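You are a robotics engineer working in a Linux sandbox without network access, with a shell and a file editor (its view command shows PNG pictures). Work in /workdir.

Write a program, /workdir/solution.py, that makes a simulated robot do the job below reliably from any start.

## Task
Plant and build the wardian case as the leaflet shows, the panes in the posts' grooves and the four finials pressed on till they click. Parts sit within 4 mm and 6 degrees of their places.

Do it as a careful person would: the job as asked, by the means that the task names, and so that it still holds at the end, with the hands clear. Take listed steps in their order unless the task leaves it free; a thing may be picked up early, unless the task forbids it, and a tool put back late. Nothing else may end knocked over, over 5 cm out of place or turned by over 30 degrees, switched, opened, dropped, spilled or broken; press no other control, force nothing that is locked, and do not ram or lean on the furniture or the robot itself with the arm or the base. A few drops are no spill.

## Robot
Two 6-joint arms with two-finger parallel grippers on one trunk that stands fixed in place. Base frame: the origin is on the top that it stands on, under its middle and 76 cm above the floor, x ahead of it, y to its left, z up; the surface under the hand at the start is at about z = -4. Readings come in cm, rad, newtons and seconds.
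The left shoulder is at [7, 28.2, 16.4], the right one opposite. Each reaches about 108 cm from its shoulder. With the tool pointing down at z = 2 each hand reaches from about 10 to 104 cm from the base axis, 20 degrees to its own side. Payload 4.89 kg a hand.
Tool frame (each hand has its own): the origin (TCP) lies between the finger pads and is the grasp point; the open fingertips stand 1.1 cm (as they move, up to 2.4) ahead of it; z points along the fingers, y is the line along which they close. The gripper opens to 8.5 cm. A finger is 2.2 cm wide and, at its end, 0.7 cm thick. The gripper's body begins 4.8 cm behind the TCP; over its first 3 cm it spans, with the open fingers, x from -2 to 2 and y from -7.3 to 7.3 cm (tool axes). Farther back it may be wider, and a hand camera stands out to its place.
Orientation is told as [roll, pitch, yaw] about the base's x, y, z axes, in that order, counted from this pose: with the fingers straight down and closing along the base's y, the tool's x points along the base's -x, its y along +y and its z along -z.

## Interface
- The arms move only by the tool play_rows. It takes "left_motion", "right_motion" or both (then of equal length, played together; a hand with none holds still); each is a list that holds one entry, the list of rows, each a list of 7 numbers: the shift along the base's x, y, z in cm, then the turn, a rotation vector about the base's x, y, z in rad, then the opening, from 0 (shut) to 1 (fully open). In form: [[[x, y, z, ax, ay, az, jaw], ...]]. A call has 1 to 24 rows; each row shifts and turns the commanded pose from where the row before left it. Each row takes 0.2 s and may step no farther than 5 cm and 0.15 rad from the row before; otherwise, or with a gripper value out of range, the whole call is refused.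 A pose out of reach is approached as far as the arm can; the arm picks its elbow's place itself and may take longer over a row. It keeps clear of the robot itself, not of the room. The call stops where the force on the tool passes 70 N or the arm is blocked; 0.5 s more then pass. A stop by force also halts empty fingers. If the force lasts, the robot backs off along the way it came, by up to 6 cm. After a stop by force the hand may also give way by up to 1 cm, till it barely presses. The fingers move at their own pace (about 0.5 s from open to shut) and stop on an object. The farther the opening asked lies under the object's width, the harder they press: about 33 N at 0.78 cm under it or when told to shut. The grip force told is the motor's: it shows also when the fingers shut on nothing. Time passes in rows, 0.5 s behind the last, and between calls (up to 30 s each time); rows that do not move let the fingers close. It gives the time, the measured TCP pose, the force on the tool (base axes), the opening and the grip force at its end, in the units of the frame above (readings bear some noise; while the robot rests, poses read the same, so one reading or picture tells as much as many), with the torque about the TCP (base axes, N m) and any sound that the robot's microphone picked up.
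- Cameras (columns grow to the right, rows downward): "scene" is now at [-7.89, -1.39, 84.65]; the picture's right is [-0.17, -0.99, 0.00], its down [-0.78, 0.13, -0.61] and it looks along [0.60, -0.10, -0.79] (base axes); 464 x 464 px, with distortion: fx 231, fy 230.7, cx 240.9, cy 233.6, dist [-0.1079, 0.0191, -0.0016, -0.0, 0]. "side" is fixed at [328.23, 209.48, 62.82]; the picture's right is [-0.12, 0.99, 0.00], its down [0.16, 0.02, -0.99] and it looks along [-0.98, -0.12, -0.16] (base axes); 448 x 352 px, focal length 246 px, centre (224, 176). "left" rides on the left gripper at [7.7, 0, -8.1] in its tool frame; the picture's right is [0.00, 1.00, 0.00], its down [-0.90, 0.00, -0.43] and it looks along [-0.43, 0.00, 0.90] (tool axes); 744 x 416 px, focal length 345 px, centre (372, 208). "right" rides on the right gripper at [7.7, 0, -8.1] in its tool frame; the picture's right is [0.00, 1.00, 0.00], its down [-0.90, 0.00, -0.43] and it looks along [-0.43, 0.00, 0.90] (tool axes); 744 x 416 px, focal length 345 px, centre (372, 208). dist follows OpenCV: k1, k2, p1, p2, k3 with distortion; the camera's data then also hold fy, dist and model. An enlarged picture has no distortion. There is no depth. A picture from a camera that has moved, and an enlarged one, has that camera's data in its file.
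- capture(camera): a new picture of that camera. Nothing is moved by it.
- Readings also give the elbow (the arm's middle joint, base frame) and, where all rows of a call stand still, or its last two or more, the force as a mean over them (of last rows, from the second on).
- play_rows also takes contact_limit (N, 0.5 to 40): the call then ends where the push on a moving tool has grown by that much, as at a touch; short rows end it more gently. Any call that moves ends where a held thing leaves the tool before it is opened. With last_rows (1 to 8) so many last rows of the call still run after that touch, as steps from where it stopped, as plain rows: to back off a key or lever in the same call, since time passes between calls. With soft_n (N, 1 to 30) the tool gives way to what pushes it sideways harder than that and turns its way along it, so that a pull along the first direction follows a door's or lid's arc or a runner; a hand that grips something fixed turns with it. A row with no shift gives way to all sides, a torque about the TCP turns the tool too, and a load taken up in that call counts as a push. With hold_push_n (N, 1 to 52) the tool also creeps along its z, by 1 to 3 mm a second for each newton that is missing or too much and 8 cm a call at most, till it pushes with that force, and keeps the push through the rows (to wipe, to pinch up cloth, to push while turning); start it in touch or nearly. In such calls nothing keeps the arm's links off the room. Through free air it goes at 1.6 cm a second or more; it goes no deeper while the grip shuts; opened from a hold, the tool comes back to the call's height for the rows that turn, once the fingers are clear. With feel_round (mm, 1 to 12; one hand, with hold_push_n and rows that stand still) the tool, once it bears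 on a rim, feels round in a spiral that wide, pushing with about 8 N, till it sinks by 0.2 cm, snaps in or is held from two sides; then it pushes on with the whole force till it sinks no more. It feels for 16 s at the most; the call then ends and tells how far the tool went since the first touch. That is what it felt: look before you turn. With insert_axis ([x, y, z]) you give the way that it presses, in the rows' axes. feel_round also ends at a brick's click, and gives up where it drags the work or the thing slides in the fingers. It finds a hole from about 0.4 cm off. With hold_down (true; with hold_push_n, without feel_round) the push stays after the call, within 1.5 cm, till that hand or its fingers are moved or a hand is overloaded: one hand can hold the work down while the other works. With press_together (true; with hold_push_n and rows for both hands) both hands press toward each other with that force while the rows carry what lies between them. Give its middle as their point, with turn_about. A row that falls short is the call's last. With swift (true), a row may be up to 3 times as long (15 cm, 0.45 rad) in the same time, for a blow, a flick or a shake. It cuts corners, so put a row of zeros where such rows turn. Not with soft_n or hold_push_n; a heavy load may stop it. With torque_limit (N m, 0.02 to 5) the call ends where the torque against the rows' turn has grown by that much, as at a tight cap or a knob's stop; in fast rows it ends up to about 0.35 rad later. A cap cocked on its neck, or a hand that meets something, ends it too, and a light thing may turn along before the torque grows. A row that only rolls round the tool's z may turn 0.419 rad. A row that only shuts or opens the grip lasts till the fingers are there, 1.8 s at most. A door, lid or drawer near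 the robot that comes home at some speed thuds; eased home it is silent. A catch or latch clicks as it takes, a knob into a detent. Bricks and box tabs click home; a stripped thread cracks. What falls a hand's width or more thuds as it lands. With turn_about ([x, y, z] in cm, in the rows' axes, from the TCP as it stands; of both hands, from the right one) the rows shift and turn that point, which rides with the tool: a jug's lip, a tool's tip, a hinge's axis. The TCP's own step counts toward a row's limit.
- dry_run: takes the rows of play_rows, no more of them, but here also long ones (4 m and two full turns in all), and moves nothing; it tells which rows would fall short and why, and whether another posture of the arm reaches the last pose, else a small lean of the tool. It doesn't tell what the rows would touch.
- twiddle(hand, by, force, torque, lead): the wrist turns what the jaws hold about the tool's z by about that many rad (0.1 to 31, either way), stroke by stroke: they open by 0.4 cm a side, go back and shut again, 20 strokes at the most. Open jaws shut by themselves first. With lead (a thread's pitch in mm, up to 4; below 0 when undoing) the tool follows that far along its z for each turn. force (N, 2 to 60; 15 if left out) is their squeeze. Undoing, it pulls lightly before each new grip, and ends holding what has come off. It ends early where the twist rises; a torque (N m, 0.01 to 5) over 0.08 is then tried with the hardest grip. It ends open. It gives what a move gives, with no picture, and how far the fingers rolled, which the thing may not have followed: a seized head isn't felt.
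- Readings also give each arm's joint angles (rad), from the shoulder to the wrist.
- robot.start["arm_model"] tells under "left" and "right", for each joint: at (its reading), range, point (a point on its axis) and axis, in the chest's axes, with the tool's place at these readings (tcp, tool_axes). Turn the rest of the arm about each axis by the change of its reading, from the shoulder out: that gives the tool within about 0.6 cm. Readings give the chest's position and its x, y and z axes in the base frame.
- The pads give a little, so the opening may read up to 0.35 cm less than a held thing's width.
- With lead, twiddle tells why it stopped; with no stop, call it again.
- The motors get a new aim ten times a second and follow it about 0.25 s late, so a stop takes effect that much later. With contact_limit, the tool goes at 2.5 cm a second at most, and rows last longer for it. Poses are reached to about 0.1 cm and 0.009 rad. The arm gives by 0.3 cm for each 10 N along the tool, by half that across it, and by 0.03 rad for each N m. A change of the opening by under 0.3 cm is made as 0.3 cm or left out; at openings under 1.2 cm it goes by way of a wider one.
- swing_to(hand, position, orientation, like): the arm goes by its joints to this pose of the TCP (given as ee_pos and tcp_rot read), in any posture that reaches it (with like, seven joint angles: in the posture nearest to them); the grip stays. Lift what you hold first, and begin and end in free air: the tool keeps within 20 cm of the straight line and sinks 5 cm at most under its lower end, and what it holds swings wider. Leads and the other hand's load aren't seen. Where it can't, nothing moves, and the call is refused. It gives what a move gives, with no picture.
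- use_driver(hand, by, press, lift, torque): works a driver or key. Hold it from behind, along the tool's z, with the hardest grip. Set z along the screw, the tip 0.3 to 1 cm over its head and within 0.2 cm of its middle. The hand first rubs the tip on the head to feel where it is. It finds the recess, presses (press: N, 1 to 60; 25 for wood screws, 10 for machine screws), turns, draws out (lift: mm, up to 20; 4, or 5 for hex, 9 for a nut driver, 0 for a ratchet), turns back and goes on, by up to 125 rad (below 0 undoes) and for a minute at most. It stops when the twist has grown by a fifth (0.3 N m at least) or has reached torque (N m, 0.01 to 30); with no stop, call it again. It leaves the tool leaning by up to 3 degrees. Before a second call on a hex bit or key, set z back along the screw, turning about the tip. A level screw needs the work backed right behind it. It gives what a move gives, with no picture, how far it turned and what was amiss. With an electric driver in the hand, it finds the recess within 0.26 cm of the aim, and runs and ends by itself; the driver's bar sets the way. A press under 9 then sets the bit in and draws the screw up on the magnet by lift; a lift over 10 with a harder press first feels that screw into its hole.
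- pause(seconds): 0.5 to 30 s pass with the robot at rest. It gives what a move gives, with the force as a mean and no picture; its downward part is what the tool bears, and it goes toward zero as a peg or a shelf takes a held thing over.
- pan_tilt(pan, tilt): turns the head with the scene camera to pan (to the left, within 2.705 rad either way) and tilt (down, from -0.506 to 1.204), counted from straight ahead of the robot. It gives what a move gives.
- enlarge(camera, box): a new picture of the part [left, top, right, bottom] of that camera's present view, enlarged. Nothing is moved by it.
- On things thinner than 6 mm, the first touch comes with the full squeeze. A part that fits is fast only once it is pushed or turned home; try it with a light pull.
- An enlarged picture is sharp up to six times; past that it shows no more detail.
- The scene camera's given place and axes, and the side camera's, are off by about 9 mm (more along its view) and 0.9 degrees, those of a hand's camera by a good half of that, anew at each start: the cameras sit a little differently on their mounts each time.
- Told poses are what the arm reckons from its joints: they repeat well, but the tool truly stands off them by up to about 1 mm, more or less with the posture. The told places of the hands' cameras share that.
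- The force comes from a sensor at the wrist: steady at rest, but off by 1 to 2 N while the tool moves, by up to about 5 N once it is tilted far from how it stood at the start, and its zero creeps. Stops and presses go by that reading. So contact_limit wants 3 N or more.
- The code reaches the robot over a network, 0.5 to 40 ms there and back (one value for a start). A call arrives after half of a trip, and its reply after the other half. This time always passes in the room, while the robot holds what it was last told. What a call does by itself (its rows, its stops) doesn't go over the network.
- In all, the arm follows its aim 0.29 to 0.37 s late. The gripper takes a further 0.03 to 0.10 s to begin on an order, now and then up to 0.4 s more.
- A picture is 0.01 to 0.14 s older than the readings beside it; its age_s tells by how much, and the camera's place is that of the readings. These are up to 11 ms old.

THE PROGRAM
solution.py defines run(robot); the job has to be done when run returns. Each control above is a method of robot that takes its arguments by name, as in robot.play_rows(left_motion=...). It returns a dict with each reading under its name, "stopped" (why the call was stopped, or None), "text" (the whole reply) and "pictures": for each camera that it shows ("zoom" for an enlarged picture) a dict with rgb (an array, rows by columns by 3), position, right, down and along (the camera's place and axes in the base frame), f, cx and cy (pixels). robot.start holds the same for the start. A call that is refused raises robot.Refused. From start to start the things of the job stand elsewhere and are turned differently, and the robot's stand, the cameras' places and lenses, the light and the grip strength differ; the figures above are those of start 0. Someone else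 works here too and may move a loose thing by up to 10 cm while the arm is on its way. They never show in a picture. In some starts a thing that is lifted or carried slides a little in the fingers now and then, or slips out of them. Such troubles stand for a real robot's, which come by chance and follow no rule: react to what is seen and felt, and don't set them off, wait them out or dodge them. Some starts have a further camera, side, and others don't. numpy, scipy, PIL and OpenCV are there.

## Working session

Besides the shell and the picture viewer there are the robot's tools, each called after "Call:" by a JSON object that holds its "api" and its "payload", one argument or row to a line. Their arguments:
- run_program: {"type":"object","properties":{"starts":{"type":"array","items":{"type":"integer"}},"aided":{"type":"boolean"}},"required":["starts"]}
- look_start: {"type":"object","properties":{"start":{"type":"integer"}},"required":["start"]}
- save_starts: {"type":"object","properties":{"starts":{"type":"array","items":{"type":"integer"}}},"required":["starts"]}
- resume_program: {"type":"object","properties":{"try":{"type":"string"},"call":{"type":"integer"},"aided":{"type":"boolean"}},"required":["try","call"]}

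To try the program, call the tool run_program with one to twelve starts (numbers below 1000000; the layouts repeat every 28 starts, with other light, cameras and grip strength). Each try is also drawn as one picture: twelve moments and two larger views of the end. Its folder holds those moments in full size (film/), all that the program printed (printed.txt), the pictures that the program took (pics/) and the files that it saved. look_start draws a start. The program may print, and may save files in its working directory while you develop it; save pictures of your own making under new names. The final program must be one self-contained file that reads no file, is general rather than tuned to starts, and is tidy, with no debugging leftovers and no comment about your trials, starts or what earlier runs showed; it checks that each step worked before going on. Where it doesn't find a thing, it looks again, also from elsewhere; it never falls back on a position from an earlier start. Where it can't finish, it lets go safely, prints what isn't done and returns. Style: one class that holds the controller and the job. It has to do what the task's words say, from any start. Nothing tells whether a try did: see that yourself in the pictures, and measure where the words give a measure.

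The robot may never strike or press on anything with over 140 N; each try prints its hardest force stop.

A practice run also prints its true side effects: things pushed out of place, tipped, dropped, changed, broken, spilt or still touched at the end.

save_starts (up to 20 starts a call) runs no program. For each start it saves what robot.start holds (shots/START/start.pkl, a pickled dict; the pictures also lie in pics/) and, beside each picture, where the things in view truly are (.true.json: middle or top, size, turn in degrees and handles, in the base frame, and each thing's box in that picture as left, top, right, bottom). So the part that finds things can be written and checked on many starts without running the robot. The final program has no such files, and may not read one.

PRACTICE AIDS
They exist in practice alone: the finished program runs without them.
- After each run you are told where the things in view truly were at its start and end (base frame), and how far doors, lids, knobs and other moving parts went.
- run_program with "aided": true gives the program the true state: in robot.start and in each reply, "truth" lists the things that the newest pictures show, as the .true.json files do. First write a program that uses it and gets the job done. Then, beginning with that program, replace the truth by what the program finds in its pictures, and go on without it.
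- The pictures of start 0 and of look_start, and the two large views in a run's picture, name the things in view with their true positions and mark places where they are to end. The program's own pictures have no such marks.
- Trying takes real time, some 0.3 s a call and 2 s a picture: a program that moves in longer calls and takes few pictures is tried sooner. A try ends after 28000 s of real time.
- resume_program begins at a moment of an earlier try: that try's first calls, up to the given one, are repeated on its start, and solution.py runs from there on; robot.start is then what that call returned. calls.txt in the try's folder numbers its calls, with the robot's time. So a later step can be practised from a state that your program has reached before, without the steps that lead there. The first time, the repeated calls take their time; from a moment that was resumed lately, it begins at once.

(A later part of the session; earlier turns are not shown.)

```bash
cd /workdir; cat src/a_geom.py src/b_vis.py
```

```text
"""Plants and builds the wardian case as its leaflet shows.

The left arm does all the work.  The plinth is found first and serves to calibrate the hand camera
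and the scene camera.  Each part is then found by its colour and outline, taken with a grasp that
is planned against everything near it, measured in the fingers, lowered by touch and checked in its
seat.  Lengths are in cm, angles in rad, and poses are 4 x 4 matrices in the base frame unless
they are said to be in the kit frame (origin at the middle of the plinth's top, y toward its plate).
"""
import contextlib
import functools
import itertools
import math
from types import SimpleNamespace as Record

import cv2
import numpy as np
from scipy.linalg import block_diag
from scipy.optimize import least_squares
from scipy.spatial.transform import Rotation

X, Y, Z = np.eye(3)
inv, norm = np.linalg.inv, np.linalg.norm


class Trouble(Exception):
    """A step did not work out."""


# ---------------------------------------------------------------- geometry

def pose(place=(0, 0, 0), turn=(0, 0, 0)):
    T = np.eye(4)
    T[:3, :3] = cv2.Rodrigues(np.array(turn, float))[0]
    T[:3, 3] = place
    return T


def pose_along(place, z, x):
    """The pose with this z axis whose x axis lies as near to x as it can."""
    y = np.cross(z, x)
    y /= norm(y)
    T = pose(place)
    T[:3, :3] = np.c_[np.cross(y, z), y, z]
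    return T


def raised(T, height):
    return pose(height * Z) @ T


def moved(T, points):
    """Points under one pose, or under each of a stack of poses."""
    shift = T[..., None, :3, 3] if T.ndim == 3 else T[:3, 3]
    return np.asarray(points) @ np.swapaxes(T[..., :3, :3], -1, -2) + shift


def nudged(T, frame, steps):
    """T after each of the steps (shift and turn), which are told in the given frame."""
    D = np.tile(np.eye(4), (len(steps), 1, 1))
    D[:, :3, :3] = Rotation.from_rotvec(steps[:, 3:]).as_matrix()
    D[:, :3, 3] = steps[:, :3]
    return frame @ D @ (inv(frame) @ T)


def step_between(A, B):
    """The shift and the turn, in base axes, that lead from A to B."""
    return np.r_[B[:3, 3] - A[:3, 3], Rotation.from_matrix(B[:3, :3] @ A[:3, :3].T).as_rotvec()]


def heading(angle):
    return np.array([math.cos(angle), math.sin(angle), 0.0])


def around(count, span=2 * math.pi):
    return np.arange(count) * span / count


def ramp(value, low, high):
    return np.clip((value - low) / (high - low), 0, 1)


def box(x, y, z):
    """A box as its lowest and highest corner; a single number stands for that much either way."""
    return np.sort([(-v, v) if np.isscalar(v) else v for v in (x, y, z)], axis=1).T.astype(float)


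def corners(bounds):
    return np.array(list(itertools.product(*bounds.T)))


def skin(bounds, spacing):
    """Points all over a box's faces."""
    lines = [np.linspace(a, b, math.ceil((b - a) / spacing) + 1) for a, b in bounds.T]
    points = np.array(list(itertools.product(*lines)))
    return points[((points == bounds[0]) | (points == bounds[1])).any(1)]


def turned(*profile):
    """The corners of a convex turned piece, from (height, radius) pairs."""
    return np.array([r * heading(a) + h * Z for h, r in profile for a in around(24)])


def bar(a, b, half):
    return moved(pose_along(a, np.subtract(b, a) / math.dist(a, b), Z),
                 corners(box(half, half, (0, math.dist(a, b)))))


def solids(placed):
    """(pose, box) pairs packed for the distance and line-of-sight tests."""
    axes, half = np.array([T[:3, :3] for T, _ in placed]), np.array([(b[1] - b[0]) / 2 for _, b in placed])
    middle, span = np.array([moved(T, b.mean(0)) for T, b in placed]), (np.abs(axes) * half[:, None]).sum(2)
    return Record(axes=axes, middle=middle, half=half, low=middle - span, high=middle + span)


def gaps(points, boxes, rows=slice(None)):
    """The signed distance of each point (columns) from each box (rows)."""
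    into = boxes.axes[rows].swapaxes(1, 2)
    beyond = np.abs(into @ points.T - into @ boxes.middle[rows, :, None]) - boxes.half[rows, :, None]
    return np.sqrt((np.maximum(beyond, 0) ** 2).sum(1)) + np.minimum(beyond.max(1), 0)


def hidden(points, eye, boxes, balls):
    """Which points a box or a ball (x, y, z, radius) hides from the eye."""
    way = eye - points
    start = (points - boxes.middle[:, None]) @ boxes.axes
    slope = way @ boxes.axes + 1e-9
    half = np.maximum(boxes.half[:, None] - 0.1, 0.02) * np.sign(slope)
    enter, leave = ((-half - start) / slope).max(2), ((half - start) / slope).min(2)
    behind_box = (enter < leave) & (leave > 0) & (leave < 1)
    offset = balls[:, None, :3] - points
    along = np.clip((offset * way).sum(2) / (way * way).sum(1), 0, 1)
    behind_ball = norm(offset - along[..., None] * way, axis=2) < balls[:, 3:]
    return behind_box.any(0) | behind_ball.any(0)


# ---------------------------------------------------------------- the hand

def fingertip(width):
    """How far the fingertips stand ahead of the TCP at this opening."""
    return 2.4 - 5.715 + math.sqrt(5.715 ** 2 - (width / 2 - 0.6) ** 2)


@functools.lru_cache(maxsize=64)
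def hand_shape(width):
    """The hand in its tool frame: boxes, and balls on them that include a safety margin."""
    tip, pad = fingertip(width), width / 2
    fingers, body = [], [box(2, 4.1, (-10.4, -4.8)), box(2.9, 2.9, (-14, -10.3)),
                         box((-5.4, -3), 2, (-12, -8.2)), box((3, 7), 1, (-12.6, -10.4)),
                         box((6.8, 9.9), 3, (-11.4, -8.2))]
    for side in (1, -1):
        fingers += [box(1.1, (side * pad, side * (pad + 0.7)), (tip - 3.8, tip)),
                    box(1.1, (side * (pad + 0.7), side * (pad + 1.4)), (tip - 3.8, tip - 0.5))]
        body += [box(1.4, (side * (pad + 0.6), side * (3.7 + 0.3 * width)), (-3.2, -1.3)),
                 box(1.6, (side * (pad + 0.6), side * (4.9 + 0.25 * width)), (-4.8, -3.2)),
                 box(1.9, (side * 4.1, side * (6.2 + 0.16 * width)), (-9.2, -4.8))]
    balls = [(*p, 0) for b in fingers for p in skin(b, 0.75)]
    balls += [(*p, 0.5) for b in body for p in skin(b, 1.6)]
    return Record(boxes=fingers + body, balls=np.array(balls))


# ---------------------------------------------------------------- the kit

def kind(pieces, boxes, width, spins, radius=None, entry=0.0, clear=False, marks=()):
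    """A kind of part, with its origin at the middle of its foot and z up when it stands.

    pieces: convex coloured pieces that make its outline; boxes: the room that it takes;
    width: between the fingers; spins: how many turns about z leave it the same (24: round);
    radius: the height of its axis when it lies; entry: how far over its seat it first meets it;
    clear: it hides nothing; marks: flat convex patches that face up.
    """
    return Record(pieces=pieces, boxes=boxes, width=width, spins=spins, radius=radius, entry=entry, clear=clear,
                  marks=marks, middle=np.vstack([p for p, _ in pieces or marks]).mean(0) * Z,
                  corners=np.vstack([corners(b) for b in boxes]))


def pot(colour, height):
    return kind([(turned((0, 1.1), (0.25, 1.26), (2.25, 1.42)), colour), (turned((2.25, 1.54), (3.25, 1.54)), colour)],
                [box(1.54, 1.54, (0, 3.3)), box(1.2, 1.2, (3.3, height))], 3.08, 24, 1.54, 1.0,
                marks=[(turned((3.22, 1.3)), 'dark')])


def pane(half):
    edging = [box(half, 0.15, (0, 0.3)), box(half, 0.15, (8.1, 8.4)),
              box((-half, 0.3 - half), 0.15, (0, 8.4)), box((half - 0.3, half), 0.15, (0, 8.4))]
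    return kind([(corners(b), 'copper') for b in edging], [box(half, 0.15, (0, 8.4))], 0.29, 2,
                entry=8.5, clear=True)


def top_frame():
    rails = [b for s in (1, -1) for b in (box(7.6, (s * 3.7, s * 5.6), (0, 0.8)),
                                          box((s * 5.7, s * 7.6), 5.6, (0, 0.8)))]
    return kind([(corners(b), 'teal') for b in rails], rails, 1.89, 2, entry=1.8)


def roof():
    teal = [bar((-2.2, 0, 4.22), (2.2, 0, 4.22), 0.1)]
    for s in (1, -1):
        teal += [corners(b) for b in (box(5, (s * 3.6, s * 4.2), (0.7, 1)), box((s * 5.6, s * 6.2), 3, (0.7, 1)),
                                      box(5.6, (s * 3.15, s * 3.58), (0, 1)), box((s * 5.15, s * 5.6), 3.58, (0, 1)))]
        teal += [bar((s * 5.45, t * 3.45, 1.1), (s * 2.2, 0, 4.22), 0.1) for t in (1, -1)]
    knob = turned((4.7, 0.5), (5.05, 0.9), (6.13, 0.9), (6.4, 0.64))
    return kind([(p, 'teal') for p in teal] + [(knob, 'brass')],
                [box(6.2, 4.2, (0, 2.2)), box(4.3, 2.3, (2.2, 4.4)), box(0.9, 0.9, (4.4, 6.4))],
                1.8, 2, entry=3.4, clear=True)


def plinth():
    rims = ([corners(box(8.2, 6.2, 0))] + [corners(box(0.64, 0.64, 0)) + (x, y, 0) for x, y in CORNERS]
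            + [turned((0, 1.42)) + (x, y, 0) for x, y in WELLS])
    return kind([], [box(8.2, 6.2, (-2.4, 0))], 0, 2, marks=[(rim, 'plain') for rim in rims])


# In the kit frame: the heights of the board and the table, the case's corners and the pots' wells.
BOARD, TABLE = -2.4, -3.6
CORNERS = [(6.6, -4.6), (6.6, 4.6), (-6.6, -4.6), (-6.6, 4.6)]
WELLS = [(3.6, 0), (0, 0), (-3.6, 0)]

KINDS = {
    'red pot': pot('red', 6.0), 'green pot': pot('green', 6.8), 'yellow pot': pot('yellow', 6.1),
    'post': kind([(corners(box(0.95, 0.95, (1.4, 9.9))), 'teal'), (corners(box(0.6, 0.6, (0, 1.4))), 'teal'),
                  (turned((9.9, 0.38), (11.5, 0.38), (11.7, 0.3)), 'brass')],
                 [box(0.95, 0.95, (1.4, 9.9)), box(0.4, 0.4, (0, 11.7))], 1.89, 4, 0.95, 1.4),
    'long pane': pane(6.0), 'short pane': pane(4.0), 'frame': top_frame(), 'roof': roof(),
    'finial': kind([(turned((0, 0.75), (1.3, 0.75), (1.6, 0.42)), 'brass'),
                    (turned((1.6, 0.42), (2.0, 0.56), (2.35, 0.42), (2.7, 0.1)), 'brass')],
                   [box(0.75, 0.75, (0, 1.5)), box(0.5, 0.5, (1.5, 2.7))], 1.48, 24, 0.75, 0.9),
    'pin': kind([(turned((0.1, 0.38), (0.82, 0.38), (1.0, 0.3)), 'brass')], [box(0.4, 0.4, (0, 1))], 0, 24),
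    'plinth': plinth(),
}
POTS = ('red pot', 'green pot', 'yellow pot')

# What gives a loose part away: a colour, that colour's height on it, and how far the part may be from it.
SIGNS = [('frame', 'teal', 0.4, 2.2), ('roof', 'brass', 5.7, 0.8), ('roof', 'teal', 2.0, 2.2),
         ('red pot', 'red', 1.9, 2.2), ('green pot', 'green', 1.9, 2.2), ('yellow pot', 'yellow', 1.9, 2.2),
         ('post', 'teal', 5.0, 2.2), ('finial', 'brass', 1.4, 1.0)]

# The racks that the kit comes in, and all else that is fixed to its board, in the kit frame.
STORES = {'post': [(15.9 + 6.2 * i, 5.8, BOARD) for i in range(4)],
          'long pane': [(31.8, y, BOARD) for y in (-10.5, -2.5)],
          'short pane': [(17.8, y, BOARD) for y in (-10.5, -2.5)],
          'frame': [(0, -15.8, -1.2)]}
TOPS = [box(80, 80, (-10, TABLE)), box(39, (-22, 10), (TABLE, BOARD)), box(8.2, 6.2, (BOARD, 0))]
FIXTURES = (TOPS + [box((s * 6.2, s * 9), (t * 4.2, t * 7), (BOARD, -1.2)) for s in (1, -1) for t in (1, -1)]
            + [box((x - 1.2, x + 1.2), (y - 1.2, y + 1.2), (z, -1)) for x, y, z in STORES['post']]
            + [box((x - half, x + half), (y - 0.65, y + 0.65), (z, -0.4))
               for name, half in (('long pane', 6.6), ('short pane', 4.6)) for x, y, z in STORES[name]]
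            + [box((x - 0.5, x + 0.5), (-22, -9.6), (BOARD, -1.2)) for x in (3.3, -3.3)])

# The leaflet's steps in their order, with each part's seats in the kit frame.  Seen from the
# plate, the red plant stands on the left, the green one in the middle, the yellow one on the right.
STEPS = ([(name, [pose((x, y, -1))]) for name, (x, y) in zip(POTS, WELLS)]
         + [('post', [pose((x, y, -1.4)) for x, y in CORNERS]),
            ('long pane', [pose((0, y, 0)) for y in (-4.6, 4.6)]),
            ('short pane', [pose((x, 0, 0), Z * math.pi / 2) for x in (6.6, -6.6)]),
            ('frame', [pose((0, 0, 8.5))]),
            ('finial', [pose((x, y, 9.4)) for x, y in CORNERS]),
            ('roof', [pose((0, 0, 8.6))])])

# Where to try, one place after the other, when a part catches at the mouth of its seat.
SPIRAL = [radius * heading(a + turn) for radius, turn, count in ((0, 0, 1), (0.14, 0, 6), (0.26, 0.26, 12))
          for a in around(count)]

# The robot's own stand, and the room beyond the right edge of the work.
SURROUNDINGS = [box((-60, 15.2), 90, (-20, 0)), box((20, 130), (-90, -38), (-10, 70))]


# ---------------------------------------------------------------- pictures

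def log_chroma(rgb):
    """log(R/G), log(G/B) and log brightness; the first two hardly change in shadow."""
    light = np.log(cv2.GaussianBlur(rgb.astype(np.float32), (0, 0), 1.0) + 10)
    return np.dstack([light[..., 0] - light[..., 1], light[..., 1] - light[..., 2], light.mean(2)])


# How much a pixel looks like each material, from its chroma less that of the board and from how
# much darker it is than its surroundings.  Teal paint mirrors the wood at a flat angle and pales
# in glare, so darkness and a cool tint count for it too.
COLOURS = {
    'teal': lambda a, b, dark: (0.5 * ramp(0.5 * b - a, 0.08, 0.25) * ramp(b, 0.35, 0.15)
                                + 0.5 * ramp(dark - a - 0.5 * np.minimum(b, 0), 0.2, 0.55)),
    'brass': lambda a, b, dark: ramp(b, 0.12, 0.45) * ramp(a, -0.35, -0.2),
    'copper': lambda a, b, dark: ramp(a + b, 0.15, 0.55) * ramp(a, 0.03, 0.2),
    'red': lambda a, b, dark: ramp(a - 0.5 * b, 0.1, 0.65),
    'green': lambda a, b, dark: ramp(b - a, 0.2, 0.7) * ramp(-a, 0.1, 0.3) * ramp(b, -0.1, 0.15),
    'yellow': lambda a, b, dark: ramp(b - np.maximum(a, 0), 0.1, 0.5) * ramp(a, -0.35, -0.2),
    'dark': lambda a, b, dark: ramp(dark, 0.3, 1.1) * ramp(np.hypot(a + 0.15, b + 0.25), 0.7, 0.3),
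    'plain': lambda a, b, dark: 0 * a,
}

# How far, in cm, a part may appear out of place in each camera in spite of the calibration.
DRIFT = {'left': 0.02, 'scene': 0.06}


def develop(view, board_colour):
    """Prepares a picture for matching."""
    view.maps = {}
    view.light = np.log(cv2.GaussianBlur(view.rgb.astype(np.float32), (0, 0), 0.8) + 20)
    view.chroma = log_chroma(view.rgb) - board_colour
    shade = view.chroma[..., 2]
    around_it = cv2.dilate(cv2.blur(shade, (9, 9)), np.ones((61, 61), np.uint8))
    view.dark = cv2.blur(around_it, (31, 31)) - shade


def likeness(view, colour, blur=0.0):
    """The picture as a map of one material, blurred by some pixels."""
    key = colour, round(blur)
    if key not in view.maps:
        plain = np.float32(COLOURS[colour](view.chroma[..., 0], view.chroma[..., 1], view.dark))
        view.maps[key] = cv2.GaussianBlur(plain, (0, 0), key[1]) if key[1] else plain
    return view.maps[key]


def project(view, points):
    local = (points - view.pose[:3, 3]) @ view.pose[:3, :3]
    return view.f * local[..., :2] / np.maximum(local[..., 2:], 0.5) + view.centre


def on_level(view, pixel, z):
    ray = view.pose[:3, :3] @ np.r_[(pixel - view.centre) / view.f, 1]
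    return view.pose[:3, 3] + ray * (z - view.pose[2, 3]) / ray[2]


def sample(image, pixels):
    """The image's values at a 2-d array of places."""
    return cv2.remap(image, np.float32(pixels), None, cv2.INTER_LINEAR, borderMode=cv2.BORDER_REPLICATE)


def outline(view, shape, T, blockers, spacing):
    """The part's outline where it shows: points in its own frame, inward normals and colours."""
    sight = view.pose[:3, 3] - moved(T, shape.middle)
    scale = view.f / norm(sight)
    marks = shape.marks if sight @ T[:3, 2] > 0.3 * norm(sight) else ()
    hulls, found = [], []
    for number, (points, colour) in enumerate((*shape.pieces, *marks)):
        flat = project(view, moved(T, points))
        order = cv2.convexHull(np.float32(flat), returnPoints=False)[:, 0]
        points, flat = points[order], flat[order]
        edge = np.roll(flat, -1, 0) - flat
        length = norm(edge, axis=1) + 1e-9
        inward = edge[:, ::-1] * (-1, 1) / length[:, None]
        hulls.append((inward, (inward * flat).sum(1)))
        ends = np.cumsum(length)
        at = np.arange(0.5, ends[-1] / (spacing * scale)) * spacing * scale
        i = np.minimum(np.searchsorted(ends, at), len(ends) - 1)
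        share = ((ends[i] - at) / length[i])[:, None]
        found.append((share * points[i] + (1 - share) * np.roll(points, -1, 0)[i], inward[i],
                      [colour] * len(i), [number] * len(i)))
    points, normals, colours, numbers = (np.concatenate(column) for column in zip(*found))
    placed = moved(T, points)
    pixels = project(view, placed)
    keep = (pixels > 4).all(1) & (pixels < np.subtract(view.rgb.shape[1::-1], 5)).all(1)
    keep &= ~hidden(placed, view.pose[:3, 3], blockers, view.balls)
    outside = pixels - normals * (1 + 0.08 * scale)
    for inward, offsets in hulls[:len(shape.pieces)]:
        keep &= (outside @ inward.T < offsets).any(1) | (numbers >= len(shape.pieces))
    return Record(view=view, scale=scale, points=points[keep], normals=normals[keep], colours=colours[keep])


def contrast(line, pixels, depth):
    """The evidence for the outline at these pixels: its material inside only, or at least an edge."""
    depth = max(depth * line.scale, 1.5)
    inside, outside = pixels + depth * line.normals, pixels - depth * line.normals
    edge = np.abs(sample(line.view.light, inside) - sample(line.view.light, outside)).max(2)
    result = np.minimum(edge, 0.25) * np.where(line.colours == 'plain', 3.0, 0.8)
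    for colour in set(line.colours):
        mine = line.colours == colour
        field = likeness(line.view, colour, 0.5 * depth)
        rise = sample(field, inside[:, mine]) - sample(field, outside[:, mine])
        result[:, mine] += np.maximum(rise, 0.2 * rise)
    return result


def find_edges(line, T, radius):
    """For each outline point the nearest good edge in the picture: its place and its worth."""
    reach = max(radius * line.scale, 2.5)
    steps = np.linspace(-1.2, 1.2, 31) * reach
    pixels = project(line.view, moved(T, line.points)) + steps[:, None, None] * line.normals
    sideways = line.normals[:, ::-1] * (-1, 1) * max(1.0, 0.03 * line.scale)
    gradient = norm(sum(np.exp(sample(line.view.light, pixels + k * sideways + line.normals))
                        - np.exp(sample(line.view.light, pixels + k * sideways - line.normals))
                        for k in (-1, 0, 1)), axis=2)
    worth = contrast(line, pixels, 0.07)[1:-1]
    before, here, after = gradient[:-2], gradient[1:-1], gradient[2:]
    score = (np.sqrt(here) * np.clip(worth, 0, 0.6) * ((here >= before) & (here > after))
             * np.exp(-(steps[1:-1, None] / reach) ** 2))
    best = score.argmax(0), np.arange(len(line.points))
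    curve = np.minimum(before[best] - 2 * here[best] + after[best], -1e-6)
    fine = np.clip(0.5 * (before[best] - after[best]) / curve, -0.5, 0.5) * (steps[1] - steps[0])
    line.edges = pixels[1:-1][best] + fine[:, None] * line.normals
    line.worth = ramp(worth[best], 0.08, 0.38) * (score[best] > 0)
    return line


def misses(lines, poses):
    """How far, in cm, each outline point lies from its edge under each pose."""
    return np.hstack([((project(k.view, moved(poses, k.points)) - k.edges) * k.normals).sum(2) / k.scale
                      for k in lines])


def fit(views, blockers, shape, guesses, reach, slack, frame=None):
    """The pose near one of the guesses in which the shape's outline matches the pictures best.

    reach (how far to search) and slack (how far it is likely to be off) are shifts and turns in
    the frame, by default level axes through the part's middle.  support is the matched share.
    """
    def lines_at(T, spacing):
        lines = [outline(v, shape, T, b, spacing) for v, b in zip(views, blockers)]
        return [k for k in lines if len(k.points)]

    def search(guess, axes):
        lines, chance = lines_at(guess, 0.15 + 0.05 * size), np.random.default_rng(0)
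        count = int(np.clip(np.prod(1 + reach * np.repeat((1, size), 3) / 0.14), 60, 2500))
        steps = chance.uniform(-1, 1, (count, 6)) * reach
        for depth, spread in ((0.3, 0.15), (0.2, 0.06), (0.12, 0)):
            poses = nudged(guess, axes, steps)
            score = sum(contrast(k, project(k.view, moved(poses, k.points)), depth).sum(1) for k in lines)
            score = score / (sum(len(k.points) for k in lines) + 5) - 0.01 * ((steps / slack) ** 2).sum(1)
            steps = steps[np.argsort(-score)[:10]].repeat(20, 0)
            steps += chance.normal(size=steps.shape) * reach * spread
        return score.max(), guess, axes, steps[0]

    def refine(guess, axes, step, radii):
        """Draws the outline onto the edges; each picture may also be shifted a little as a whole."""
        for radius in radii:
            T = nudged(guess, axes, step[None])[0]
            lines = [find_edges(k, T, radius) for k in lines_at(T, 0.12)]
            if not lines:
                return Record(support=0.0, pose=guess, lines=[])
            worth, shifts = np.hstack([k.worth for k in lines]), block_diag(*(k.normals.T for k in lines))
            spread = np.r_[slack, np.repeat([DRIFT[k.view.camera] for k in lines], 2)]
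            state = np.r_[step, np.zeros(len(shifts))]
            for _ in range(4):
                miss = misses(lines, nudged(guess, axes, state[:6] + 1e-4 * np.eye(7, 6, -1)))
                slope, miss = np.vstack([(miss[1:] - miss[0]) / 1e-4, shifts]), miss[0] + state[6:] @ shifts
                weighted = slope * worth / (1 + (3 * miss / radius) ** 2) / 0.12 ** 2
                state -= np.linalg.solve(weighted @ slope.T + np.diag(spread ** -2.0),
                                         weighted @ miss + state / spread ** 2)
            step = state[:6]
        support = (worth * ramp(np.abs(miss), 0.12, 0.05)).sum() / (len(worth) + 10)
        return Record(support=support - 0.004 * ((state / spread) ** 2).sum(), lines=lines,
                      pose=nudged(guess, axes, step[None])[0])

    reach, slack = np.array(reach), np.array(slack)
    size = norm(shape.corners - shape.middle, axis=1).max()
    starts = [(T, pose(moved(T, shape.middle)) if frame is None else frame) for T in guesses]
    rough = sorted((search(*start) for start in starts if reach.any()), key=lambda r: -r[0])[:4]
    fits = [refine(*starts[0], np.zeros(6), (0.15, 0.12))] + [refine(*r[1:], (0.3, 0.2, 0.12, 0.12)) for r in rough]
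    return max(fits, key=lambda found: found.support)


def blobs(view, colour, explained, smallest):
    """The middles of the patches of a colour, of at least so many pixels, outside the explained hulls."""
    mask = np.uint8(likeness(view, colour) > 0.7)
    for hull in explained:
        cv2.fillConvexPoly(mask, cv2.convexHull(np.int32(np.clip(project(view, hull), -4000, 4000))), 0)
    count, labels = cv2.connectedComponents(cv2.dilate(mask, np.ones((5, 5), np.uint8)))
    patches = [np.argwhere((labels == i) & (mask > 0))[:, ::-1] for i in range(1, count)]
    return [(p.min(0) + p.max(0)) / 2 for p in sorted(patches, key=len, reverse=True)[:6] if len(p) >= smallest]
```

```bash
cd /workdir; sed -n 1,330p src/c_ctl.py
```

```text
def spot_plinth(view):
    """Likely poses of the plinth: oblongs of its size, darker and redder than the wood on all sides."""
    cell, origin = 0.4, np.array([10.0, -45.0])
    grid = np.dstack([*np.meshgrid(np.arange(250), np.arange(225)), np.zeros((225, 250))]) * cell
    a, b, shade = np.moveaxis(sample(view.chroma, project(view, grid + (*origin, -1))), 2, 0)
    u, v = np.meshgrid(*[np.arange(-36, 37) * cell] * 2)
    peaks = []

    def mean(field, mask):
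        return cv2.filter2D(field, -1, np.float32(mask / mask.sum()))

    for yaw in around(18, math.pi) - math.pi / 2:
        x, y = u * math.cos(yaw) + v * math.sin(yaw), v * math.cos(yaw) - u * math.sin(yaw)
        inner = (np.abs(x) < 7.8) & (np.abs(y) < 5.8)
        sides = [(np.abs(s * x - 10.4) < 1.2) & (np.abs(y) < 6) for s in (1, -1)]
        sides += [(np.abs(s * y - 8.2) < 1.2) & (np.abs(x) < 8) for s in (1, -1)]
        red, dark = mean(a - b, inner), mean(-shade, inner)
        score = sum(np.minimum(np.minimum(red - mean(a - b, side), 0.5 * (dark + mean(shade, side))), 0.2)
                    for side in sides) - np.sqrt(np.abs(mean((a - b) ** 2, inner) - red ** 2))
        for _ in range(3):
            row, column = np.unravel_index(score.argmax(), score.shape)
            peaks.append((score.max(), pose((*(origin + (column * cell, row * cell)), -0.4), Z * yaw)))
            cv2.circle(score, (int(column), int(row)), 20, -9, -1)
    poses = []
    for _, T in sorted(peaks, key=lambda peak: -peak[0]):
        if all(norm(T[:3, 3] - other[:3, 3]) > 8 for other in poses):
            poses.append(T)
    return poses[:3]


# ---------------------------------------------------------------- grasps

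def upright(T):
    return T[2, 2] > 0.9


def levelled(T):
    return pose(T[:3, 3], Z * math.atan2(T[1, 0], T[0, 0]))


def new_part(name, T):
    return Record(name=name, shape=KINDS[name], pose=T, seated=False)


def off_seat(T, seat):
    """How far a pose is beside and over a seat, and how much it leans."""
    shift = T[:3, 3] - seat[:3, 3]
    return norm(shift[:2]), shift[2], norm(T[:3, 2] - seat[:3, 2])


def in_seat(T, seat):
    beside, over, lean = off_seat(T, seat)
    return beside < 0.35 and -1.0 < over < 0.35 and lean < 0.09


def lowest(shape, T):
    return min(moved(T, points)[:, 2].min() for points, _ in shape.pieces)


def lying(shape, place, angle):
    """The part on its side with its middle over the place and its top toward the angle."""
    return pose_along(place + shape.radius * Z - heading(angle) * shape.middle[2], heading(angle), Z)


def grasps(part, anyhow):
    """Ways to take the part: the tool's pose, the width held, and a cost.

    anyhow: also those that serve only to lay it elsewhere.
    """
    shape, T, ways = part.shape, part.pose, []

    def add(pad, depth, toward, leans, width=shape.width, cost=0.0):
        """Pads at a point and fingertips deeper by depth; the hand leans toward a direction."""
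        toward = heading(math.atan2(toward[1], toward[0]))
        for lean, side in itertools.product(np.radians(leans), (1, -1)):
            z = -Z * math.cos(lean) - toward * math.sin(lean)
            deep = depth(lean) if callable(depth) else depth
            tool = pose_along(pad + z * (deep - fingertip(width)), z, side * toward)
            ways.append(Record(tool=tool, width=width, cost=cost + 0.5 * abs(lean) + 0.1 * side * toward[0]))

    def over_ground(lean):
        return min(0.8, (shape.radius - 0.13 - 1.1 * abs(math.sin(lean))) / math.cos(lean))

    x, y, axis = T[:3, 0], T[:3, 1], T[:3, 2]
    wide = (0, 10, -10, 20, -20, 28, -28, 35, -35, 42, -42)
    if not upright(T):
        if part.name == 'finial':
            for along, lean in ((1.0, 20), (0.85, 25), (0.7, 30)):
                add(moved(T, along * Z), over_ground, axis, (lean,), cost=-0.2)
            body = moved(T, np.vstack([points for points, _ in shape.pieces]) - 0.9 * Z) - T[:3, 3]
            for angle, aside in itertools.product(around(8, math.pi) if anyhow else (), (0, 0.6, -0.6)):
                toward = pose(turn=Z * angle)[:3, :3] @ axis
                across = body @ np.cross(Z, toward)
                pad = moved(T, 0.9 * Z) + np.cross(Z, toward) * (across.max() + across.min()) / 2 + aside * toward
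                askew = (0, 0.25, 0.6, 1.0, 0.6)[round(math.asin(math.sin(angle)) * 8 / math.pi)]
                for leans, cost in (((0,), askew), ((14, -14), 1.4 * askew), ((28, -28), 0.8 + 2 * askew)):
                    add(pad, over_ground, toward, leans, np.ptp(across), cost + 0.5 * abs(aside))
        elif part.name == 'post':
            add(moved(T, 6.6 * Z), over_ground, axis, (35, 25, 15, 0, -20))
        else:
            add(moved(T, 2.75 * Z), over_ground, axis, (45, 35, 55), cost=-0.4)
            add(moved(T, 2.75 * Z), over_ground, axis, (20, 0, -20))
            add(moved(T, 2.75 * Z), 0.35, axis, (0, 10, -10), cost=0.4)
    elif part.name == 'post':
        for toward in (x, y):
            add(moved(T, 6.8 * Z), 0.9, toward, wide)
    elif 'pane' in part.name:
        for along in (0, 1.1, -1.1, 2.2, -2.2):
            for height, depth, leans, cost in ((5.7, 1.2, wide[:-2], 0), (6.6, 1.2, wide, 0.2), (7.3, 0.8, wide, 0.8)):
                add(moved(T, (along, 0, height)), depth, x, leans, cost=cost + 0.08 * abs(along))
    elif part.name == 'frame':
        for rail in (4.65, -4.65):
            add(moved(T, (0, rail, 0)), 0.3, x, (0,), cost=-0.02 * moved(T, rail * Y)[1])
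    else:
        height = {'roof': 4.95, 'finial': 0.4}.get(part.name, 1.6)
        for angle in around(12, math.pi):
            add(moved(T, height * Z), 0.0, moved(T, heading(angle)) - T[:3, 3], (0,))
            if part.name in POTS:
                add(moved(T, 2.7 * Z), 0.8, heading(angle), (20, -20), cost=0.3)
    return ways


# ---------------------------------------------------------------- the robot and its job

class CaseBuilder:
    HOVER = 7.5      # how far over a grasp the hand stops to look
    SLIDE = 3.0      # how far a part may have slid down in the fingers before it is measured
    TIGHT = 0.1      # the least room that a plan must leave round the hand, as long as there is a choice
    ROOMY = 0.7      # room beyond which more is no better
    SEEN = 0.45      # the share of an outline that has to match
    BETTER = 0.06    # how much more of it has to match before a part counts as having shifted

    def __init__(self, robot):
        self.robot, self.reply = robot, robot.start
        chest = pose(robot.start['chest position'])
        chest[:3, :3] = np.transpose(robot.start['chest axes'])
        self.arms = {side: self.read_arm(robot.start['arm_model'][side], chest) for side in ('left', 'right')}
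        self.lenses = {name: self.read_picture(robot.start['pictures'][name]) for name in ('left', 'scene')}
        self.lenses['left'].pose = inv(self.tool()) @ self.lenses['left'].pose
        self.mount_error = {name: np.eye(4) for name in self.lenses}
        self.board_colour = {name: np.zeros(3, np.float32) for name in self.lenses}
        self.opening = 8.5
        self.tight = self.TIGHT
        self.sounds = ''
        self.kit = pose((60, 0, -0.4))
        self.parts = []
        self.held = self.grasp = None      # the part in the fingers, and its pose in the tool frame
        self.taken_at = None               # the tool's pose for the latest grasp
        self.unlucky = []                  # such poses after which there was trouble

    # ------------------------------------------------------------ the arm's model

    @staticmethod
    def read_arm(model, chest):
        used = [i for i, axis in enumerate(model['axis']) if any(axis)]
        axes = np.array(model['axis'])[used] @ chest[:3, :3].T
        tool = pose(model['tcp'])
        tool[:3, :3] = Rotation.from_matrix(np.transpose(model['tool_axes'])).as_matrix()
        points, axes = moved(chest, np.array(model['point'])[used]), axes / norm(axes, axis=1)[:, None]
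        links = np.diff(np.vstack([points, (chest @ tool)[:3, 3]]), axis=0)
        low, high = np.transpose(model['range'])[:, used] + ((0.15,), (-0.15,))
        low[2], low[4], high[4] = 0.22, 0.4, math.pi - 0.4
        return Record(used=used, at=np.array(model['at'])[used], low=low, high=high, points=points, axes=axes,
                      tool=chest @ tool, sideways=links[:4].sum(0) @ axes[1],
                      lengths=(*norm(np.cross(links[1:3], axes[1]), axis=1), links[3:5].sum(0) @ axes[4],
                               -links[4:].sum(0) @ axes[5]))

    def tool(self, side='left'):
        T = pose(self.reply[side + '_ee_pos'])
        T[:3, :3] = Rotation.from_euler('xyz', self.reply[side + '_tcp_rot']).as_matrix() * (-1, 1, -1)
        return T

    def joints(self):
        return np.array(self.reply['left_joint angles'])[self.arms['left'].used]

    def forward(self, joints, side='left'):
        """The tool's pose at these joint angles, a point on each joint's axis, and the axes."""
        arm, T, points, axes = self.arms[side], np.eye(4), [], []
        for point, axis, angle in zip(arm.points, arm.axes, joints - arm.at):
            points.append(moved(T, point))
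            axes.append(T[:3, :3] @ axis)
            joint = pose(turn=axis * angle)
            joint[:3, 3] = point - joint[:3, :3] @ point
            T = T @ joint
        return T @ arm.tool, np.array(points), np.array(axes)

    def inverse(self, goal):
        """The left arm's joints for a pose, elbow up and well within their ranges; else None."""
        arm, x, z = self.arms['left'], goal[:3, 0], goal[:3, 2]
        upper, fore, wrist, hand = arm.lengths
        centre = goal[:3, 3] - hand * z - arm.points[0]
        pan = math.atan2(centre[1], centre[0]) - math.asin(arm.sideways / max(math.hypot(*centre[:2]), 20))
        ahead, across = heading(pan), heading(pan + math.pi / 2)
        axis = np.cross(z, across)
        axis /= norm(axis) + 1e-9
        out, up = (centre - wrist * axis) @ ahead, (centre - wrist * axis)[2]
        elbow = math.acos(np.clip((out ** 2 + up ** 2 - upper ** 2 - fore ** 2) / (2 * upper * fore), -1, 1))
        shoulder = math.atan2(out, up) - math.atan2(fore * math.sin(elbow), upper + fore * math.cos(elbow))
        joints = np.array([-pan, shoulder, elbow, shoulder + elbow + math.atan2(axis[2], axis @ ahead),
                           math.acos(-z @ across), math.atan2(np.cross(axis, x) @ z, -axis @ x)])
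        return joints if ((joints > arm.low) & (joints < arm.high)).all() else None

    def arm_balls(self, T, joints):
        """Balls that cover the wrist and the forearm."""
        points = self.forward(joints)[1]
        wrist = moved(T, np.outer(np.arange(14, 27, 3), -Z))
        links = np.vstack([np.linspace(wrist[-1], points[4], 3), np.linspace(points[4], points[3], 3),
                           np.linspace(points[3], points[2], 6)])
        return np.vstack([np.c_[wrist, [4.1] * len(wrist)], np.c_[links, [6.0] * len(links)]])

    # ------------------------------------------------------------ what is in the way

    def obstacles(self, parts=None, but=None, opaque=False):
        """The fixed things and these parts (else all that are known) as (pose, box) pairs."""
        parts = [p for p in (self.parts if parts is None else parts)
                 if p is not but and p is not self.held and not (opaque and p.shape.clear)]
        return ([(self.kit, b) for b in FIXTURES] + [(p.pose, b) for p in parts for b in p.shape.boxes]
                + [(np.eye(4), b) for b in SURROUNDINGS] + [(self.tool('right'), box((-6, 10.5), 8, (-32, 3)))])

    def room(self, T, joints, opening, boxes, floor=-99.0, load=None):
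        """The least gap between the arm, with its load, and the boxes; the floor may be nearly touched."""
        balls = hand_shape(round(opening, 1)).balls
        if load is not None:
            balls = np.vstack([balls, np.c_[load, np.zeros(len(load))]])
        arm, points = self.arm_balls(T, joints), moved(T, balls[:, :3])
        least = (gaps(arm[:, :3], boxes) - arm[:, 3]).min(1)
        near = (boxes.low < points.max(0) + 3).all(1) & (boxes.high > points.min(0) - 3).all(1)
        least[near] = np.minimum(least[near], (gaps(points, boxes, near) - balls[:, 3]).min(1))
        ground = (boxes.high[:, 2] < floor + 0.25) & (least > -0.05)
        return min(2.5, np.where(ground, np.maximum(least, self.ROOMY), least).min())

    def ease(self, tool, opening, boxes, floor, rise):
        """The room on a way straight down to the tool pose; less near a joint's end, negative out of reach."""
        arm, joints, over = self.arms['left'], self.inverse(tool), self.inverse(raised(tool, rise))
        if joints is None or over is None:
            return -9.0
        least = min(self.ROOMY, self.TIGHT + 3 * np.min([(q - arm.low, arm.high - q) for q in (joints, over)]))
        for height in (0, 2, 5):
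            if least >= self.tight:
                least = min(least, self.room(raised(tool, height), joints, opening, boxes, floor))
        return least

    def out_of_sight(self, part, tool, boxes):
        """Whether anything, even glass, is between the hand camera and the part."""
        eye = moved(tool, self.lenses['left'].pose[:3, 3])
        return hidden(moved(part.pose, part.shape.middle)[None], eye, boxes, np.empty((0, 4)))[0]

    def plan_put(self, part, grasp, width, goals, boxes, spin=True):
        """The best of the goal poses, in any of the part's like turns, for a part held in this way."""
        shape, ways, best = part.shape, [], None
        for rank, goal in enumerate(goals):
            for angle in around(shape.spins if spin and upright(goal) else 1):
                seat = goal @ pose(turn=Z * angle)
                tool = seat @ inv(grasp)
                backward = max(0.0, -tool[0, 2]) + max(0.0, tool[1, 2])
                ways.append((0.2 * rank + 0.05 * (1 + tool[0, 0]) + 0.3 * backward, seat, tool))
        for cost, seat, tool in sorted(ways, key=lambda way: way[0]):
            if best and self.ROOMY - cost <= best.worth:
                break
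            if tool[2, 2] < 0 and tool[1, 2] < 0.6:
                drop = 0.3 if part.name == 'finial' and upright(seat) else 0.0      # it slides down its pin
                room = self.ease(raised(tool, drop), width + 1.3, boxes, lowest(shape, seat), shape.entry + 5)
                if room >= self.tight and (not best or room - cost > best.worth):
                    best = Record(seat=seat, worth=room - cost)
        return best

    def plan(self, part, goals=(), boxes=None):
        """The best grasp from which the part can be brought to one of the goals, if any; else None."""
        boxes = boxes or solids(self.obstacles(but=part))
        floor, best = lowest(part.shape, part.pose), Record(worth=-9)
        ways = grasps(part, anyhow=not any(map(upright, goals)))
        for way in ways:
            way.cost += 0.25 * sum(norm((way.tool - T) * (4, 4, 4, 1)) < 1.2 for T in self.unlucky)
            way.cost += 0.3 * self.out_of_sight(part, raised(way.tool, self.HOVER), boxes)
        for way in sorted(ways, key=lambda way: way.cost):
            if self.ROOMY - way.cost <= best.worth + 0.1:
                break
            options = []
            for margin, cost in ((0.5, 0.5), (0.8, 0.3), (1.2, 0.12), (1.7, 0.0)):
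                room = self.ease(way.tool, way.width + margin, boxes, floor, self.HOVER)
                if room < self.tight:
                    break
                options.append((room - cost - way.cost, way.width + margin))
            if options and max(options)[0] > best.worth:
                way.worth, way.opening = max(options)
                if goals:
                    put = self.plan_put(part, inv(way.tool) @ part.pose, way.width, goals, boxes)
                    way.worth = min(way.worth, put.worth + 0.3 - way.cost) if put else -9
                best = max(best, way, key=lambda option: option.worth)
        return best if best.worth > -9 else None

    # ------------------------------------------------------------ moving

    def play(self, steps, side='left', **options):
        """Plays rows of shifts and turns; tells whether a touch ended them."""
        jaw = self.opening / 8.5 if side == 'left' else 1.0
        rows = [[*map(float, step), float(np.clip(jaw, 0, 1))] for step in steps]
        for first in range(0, len(rows), 24):
            try:
                self.reply = self.robot.play_rows(**{side + '_motion': [rows[first:first + 24]]}, **options)
            except self.robot.Refused as refusal:
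                raise Trouble(str(refusal)) from refusal
            self.sounds += str(self.reply.get('heard', ''))
            stopped = self.reply['stopped']
            if self.held and self.reply['left_grip_width'] < 0.5 * self.held.shape.width and not self.opening:
                raise Trouble(f'the {self.held.name} slipped from the fingers')
            if stopped and 'as much as was asked' not in stopped:
                raise Trouble(stopped)
            if stopped:
                return True
        return False

    def set_jaws(self, opening):
        self.opening = opening
        self.play(np.zeros((2, 6)))
        return self.reply['left_grip_width']

    def straight(self, goal, stride=2.0, **options):
        step = step_between(self.tool(), goal)
        count = max(1, math.ceil(norm(step[:3]) / stride), math.ceil(norm(step[3:]) / 0.1))
        return self.play([step / count] * count, **options)

    def settle(self, goal, point=(0, 0, 2.4)):
        """Corrects the pose until a point of the tool frame is where the goal has it."""
        for _ in range(3):
            if norm(moved(self.tool(), point) - moved(goal, point)) < 0.05:
                break
            self.straight(goal)
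```

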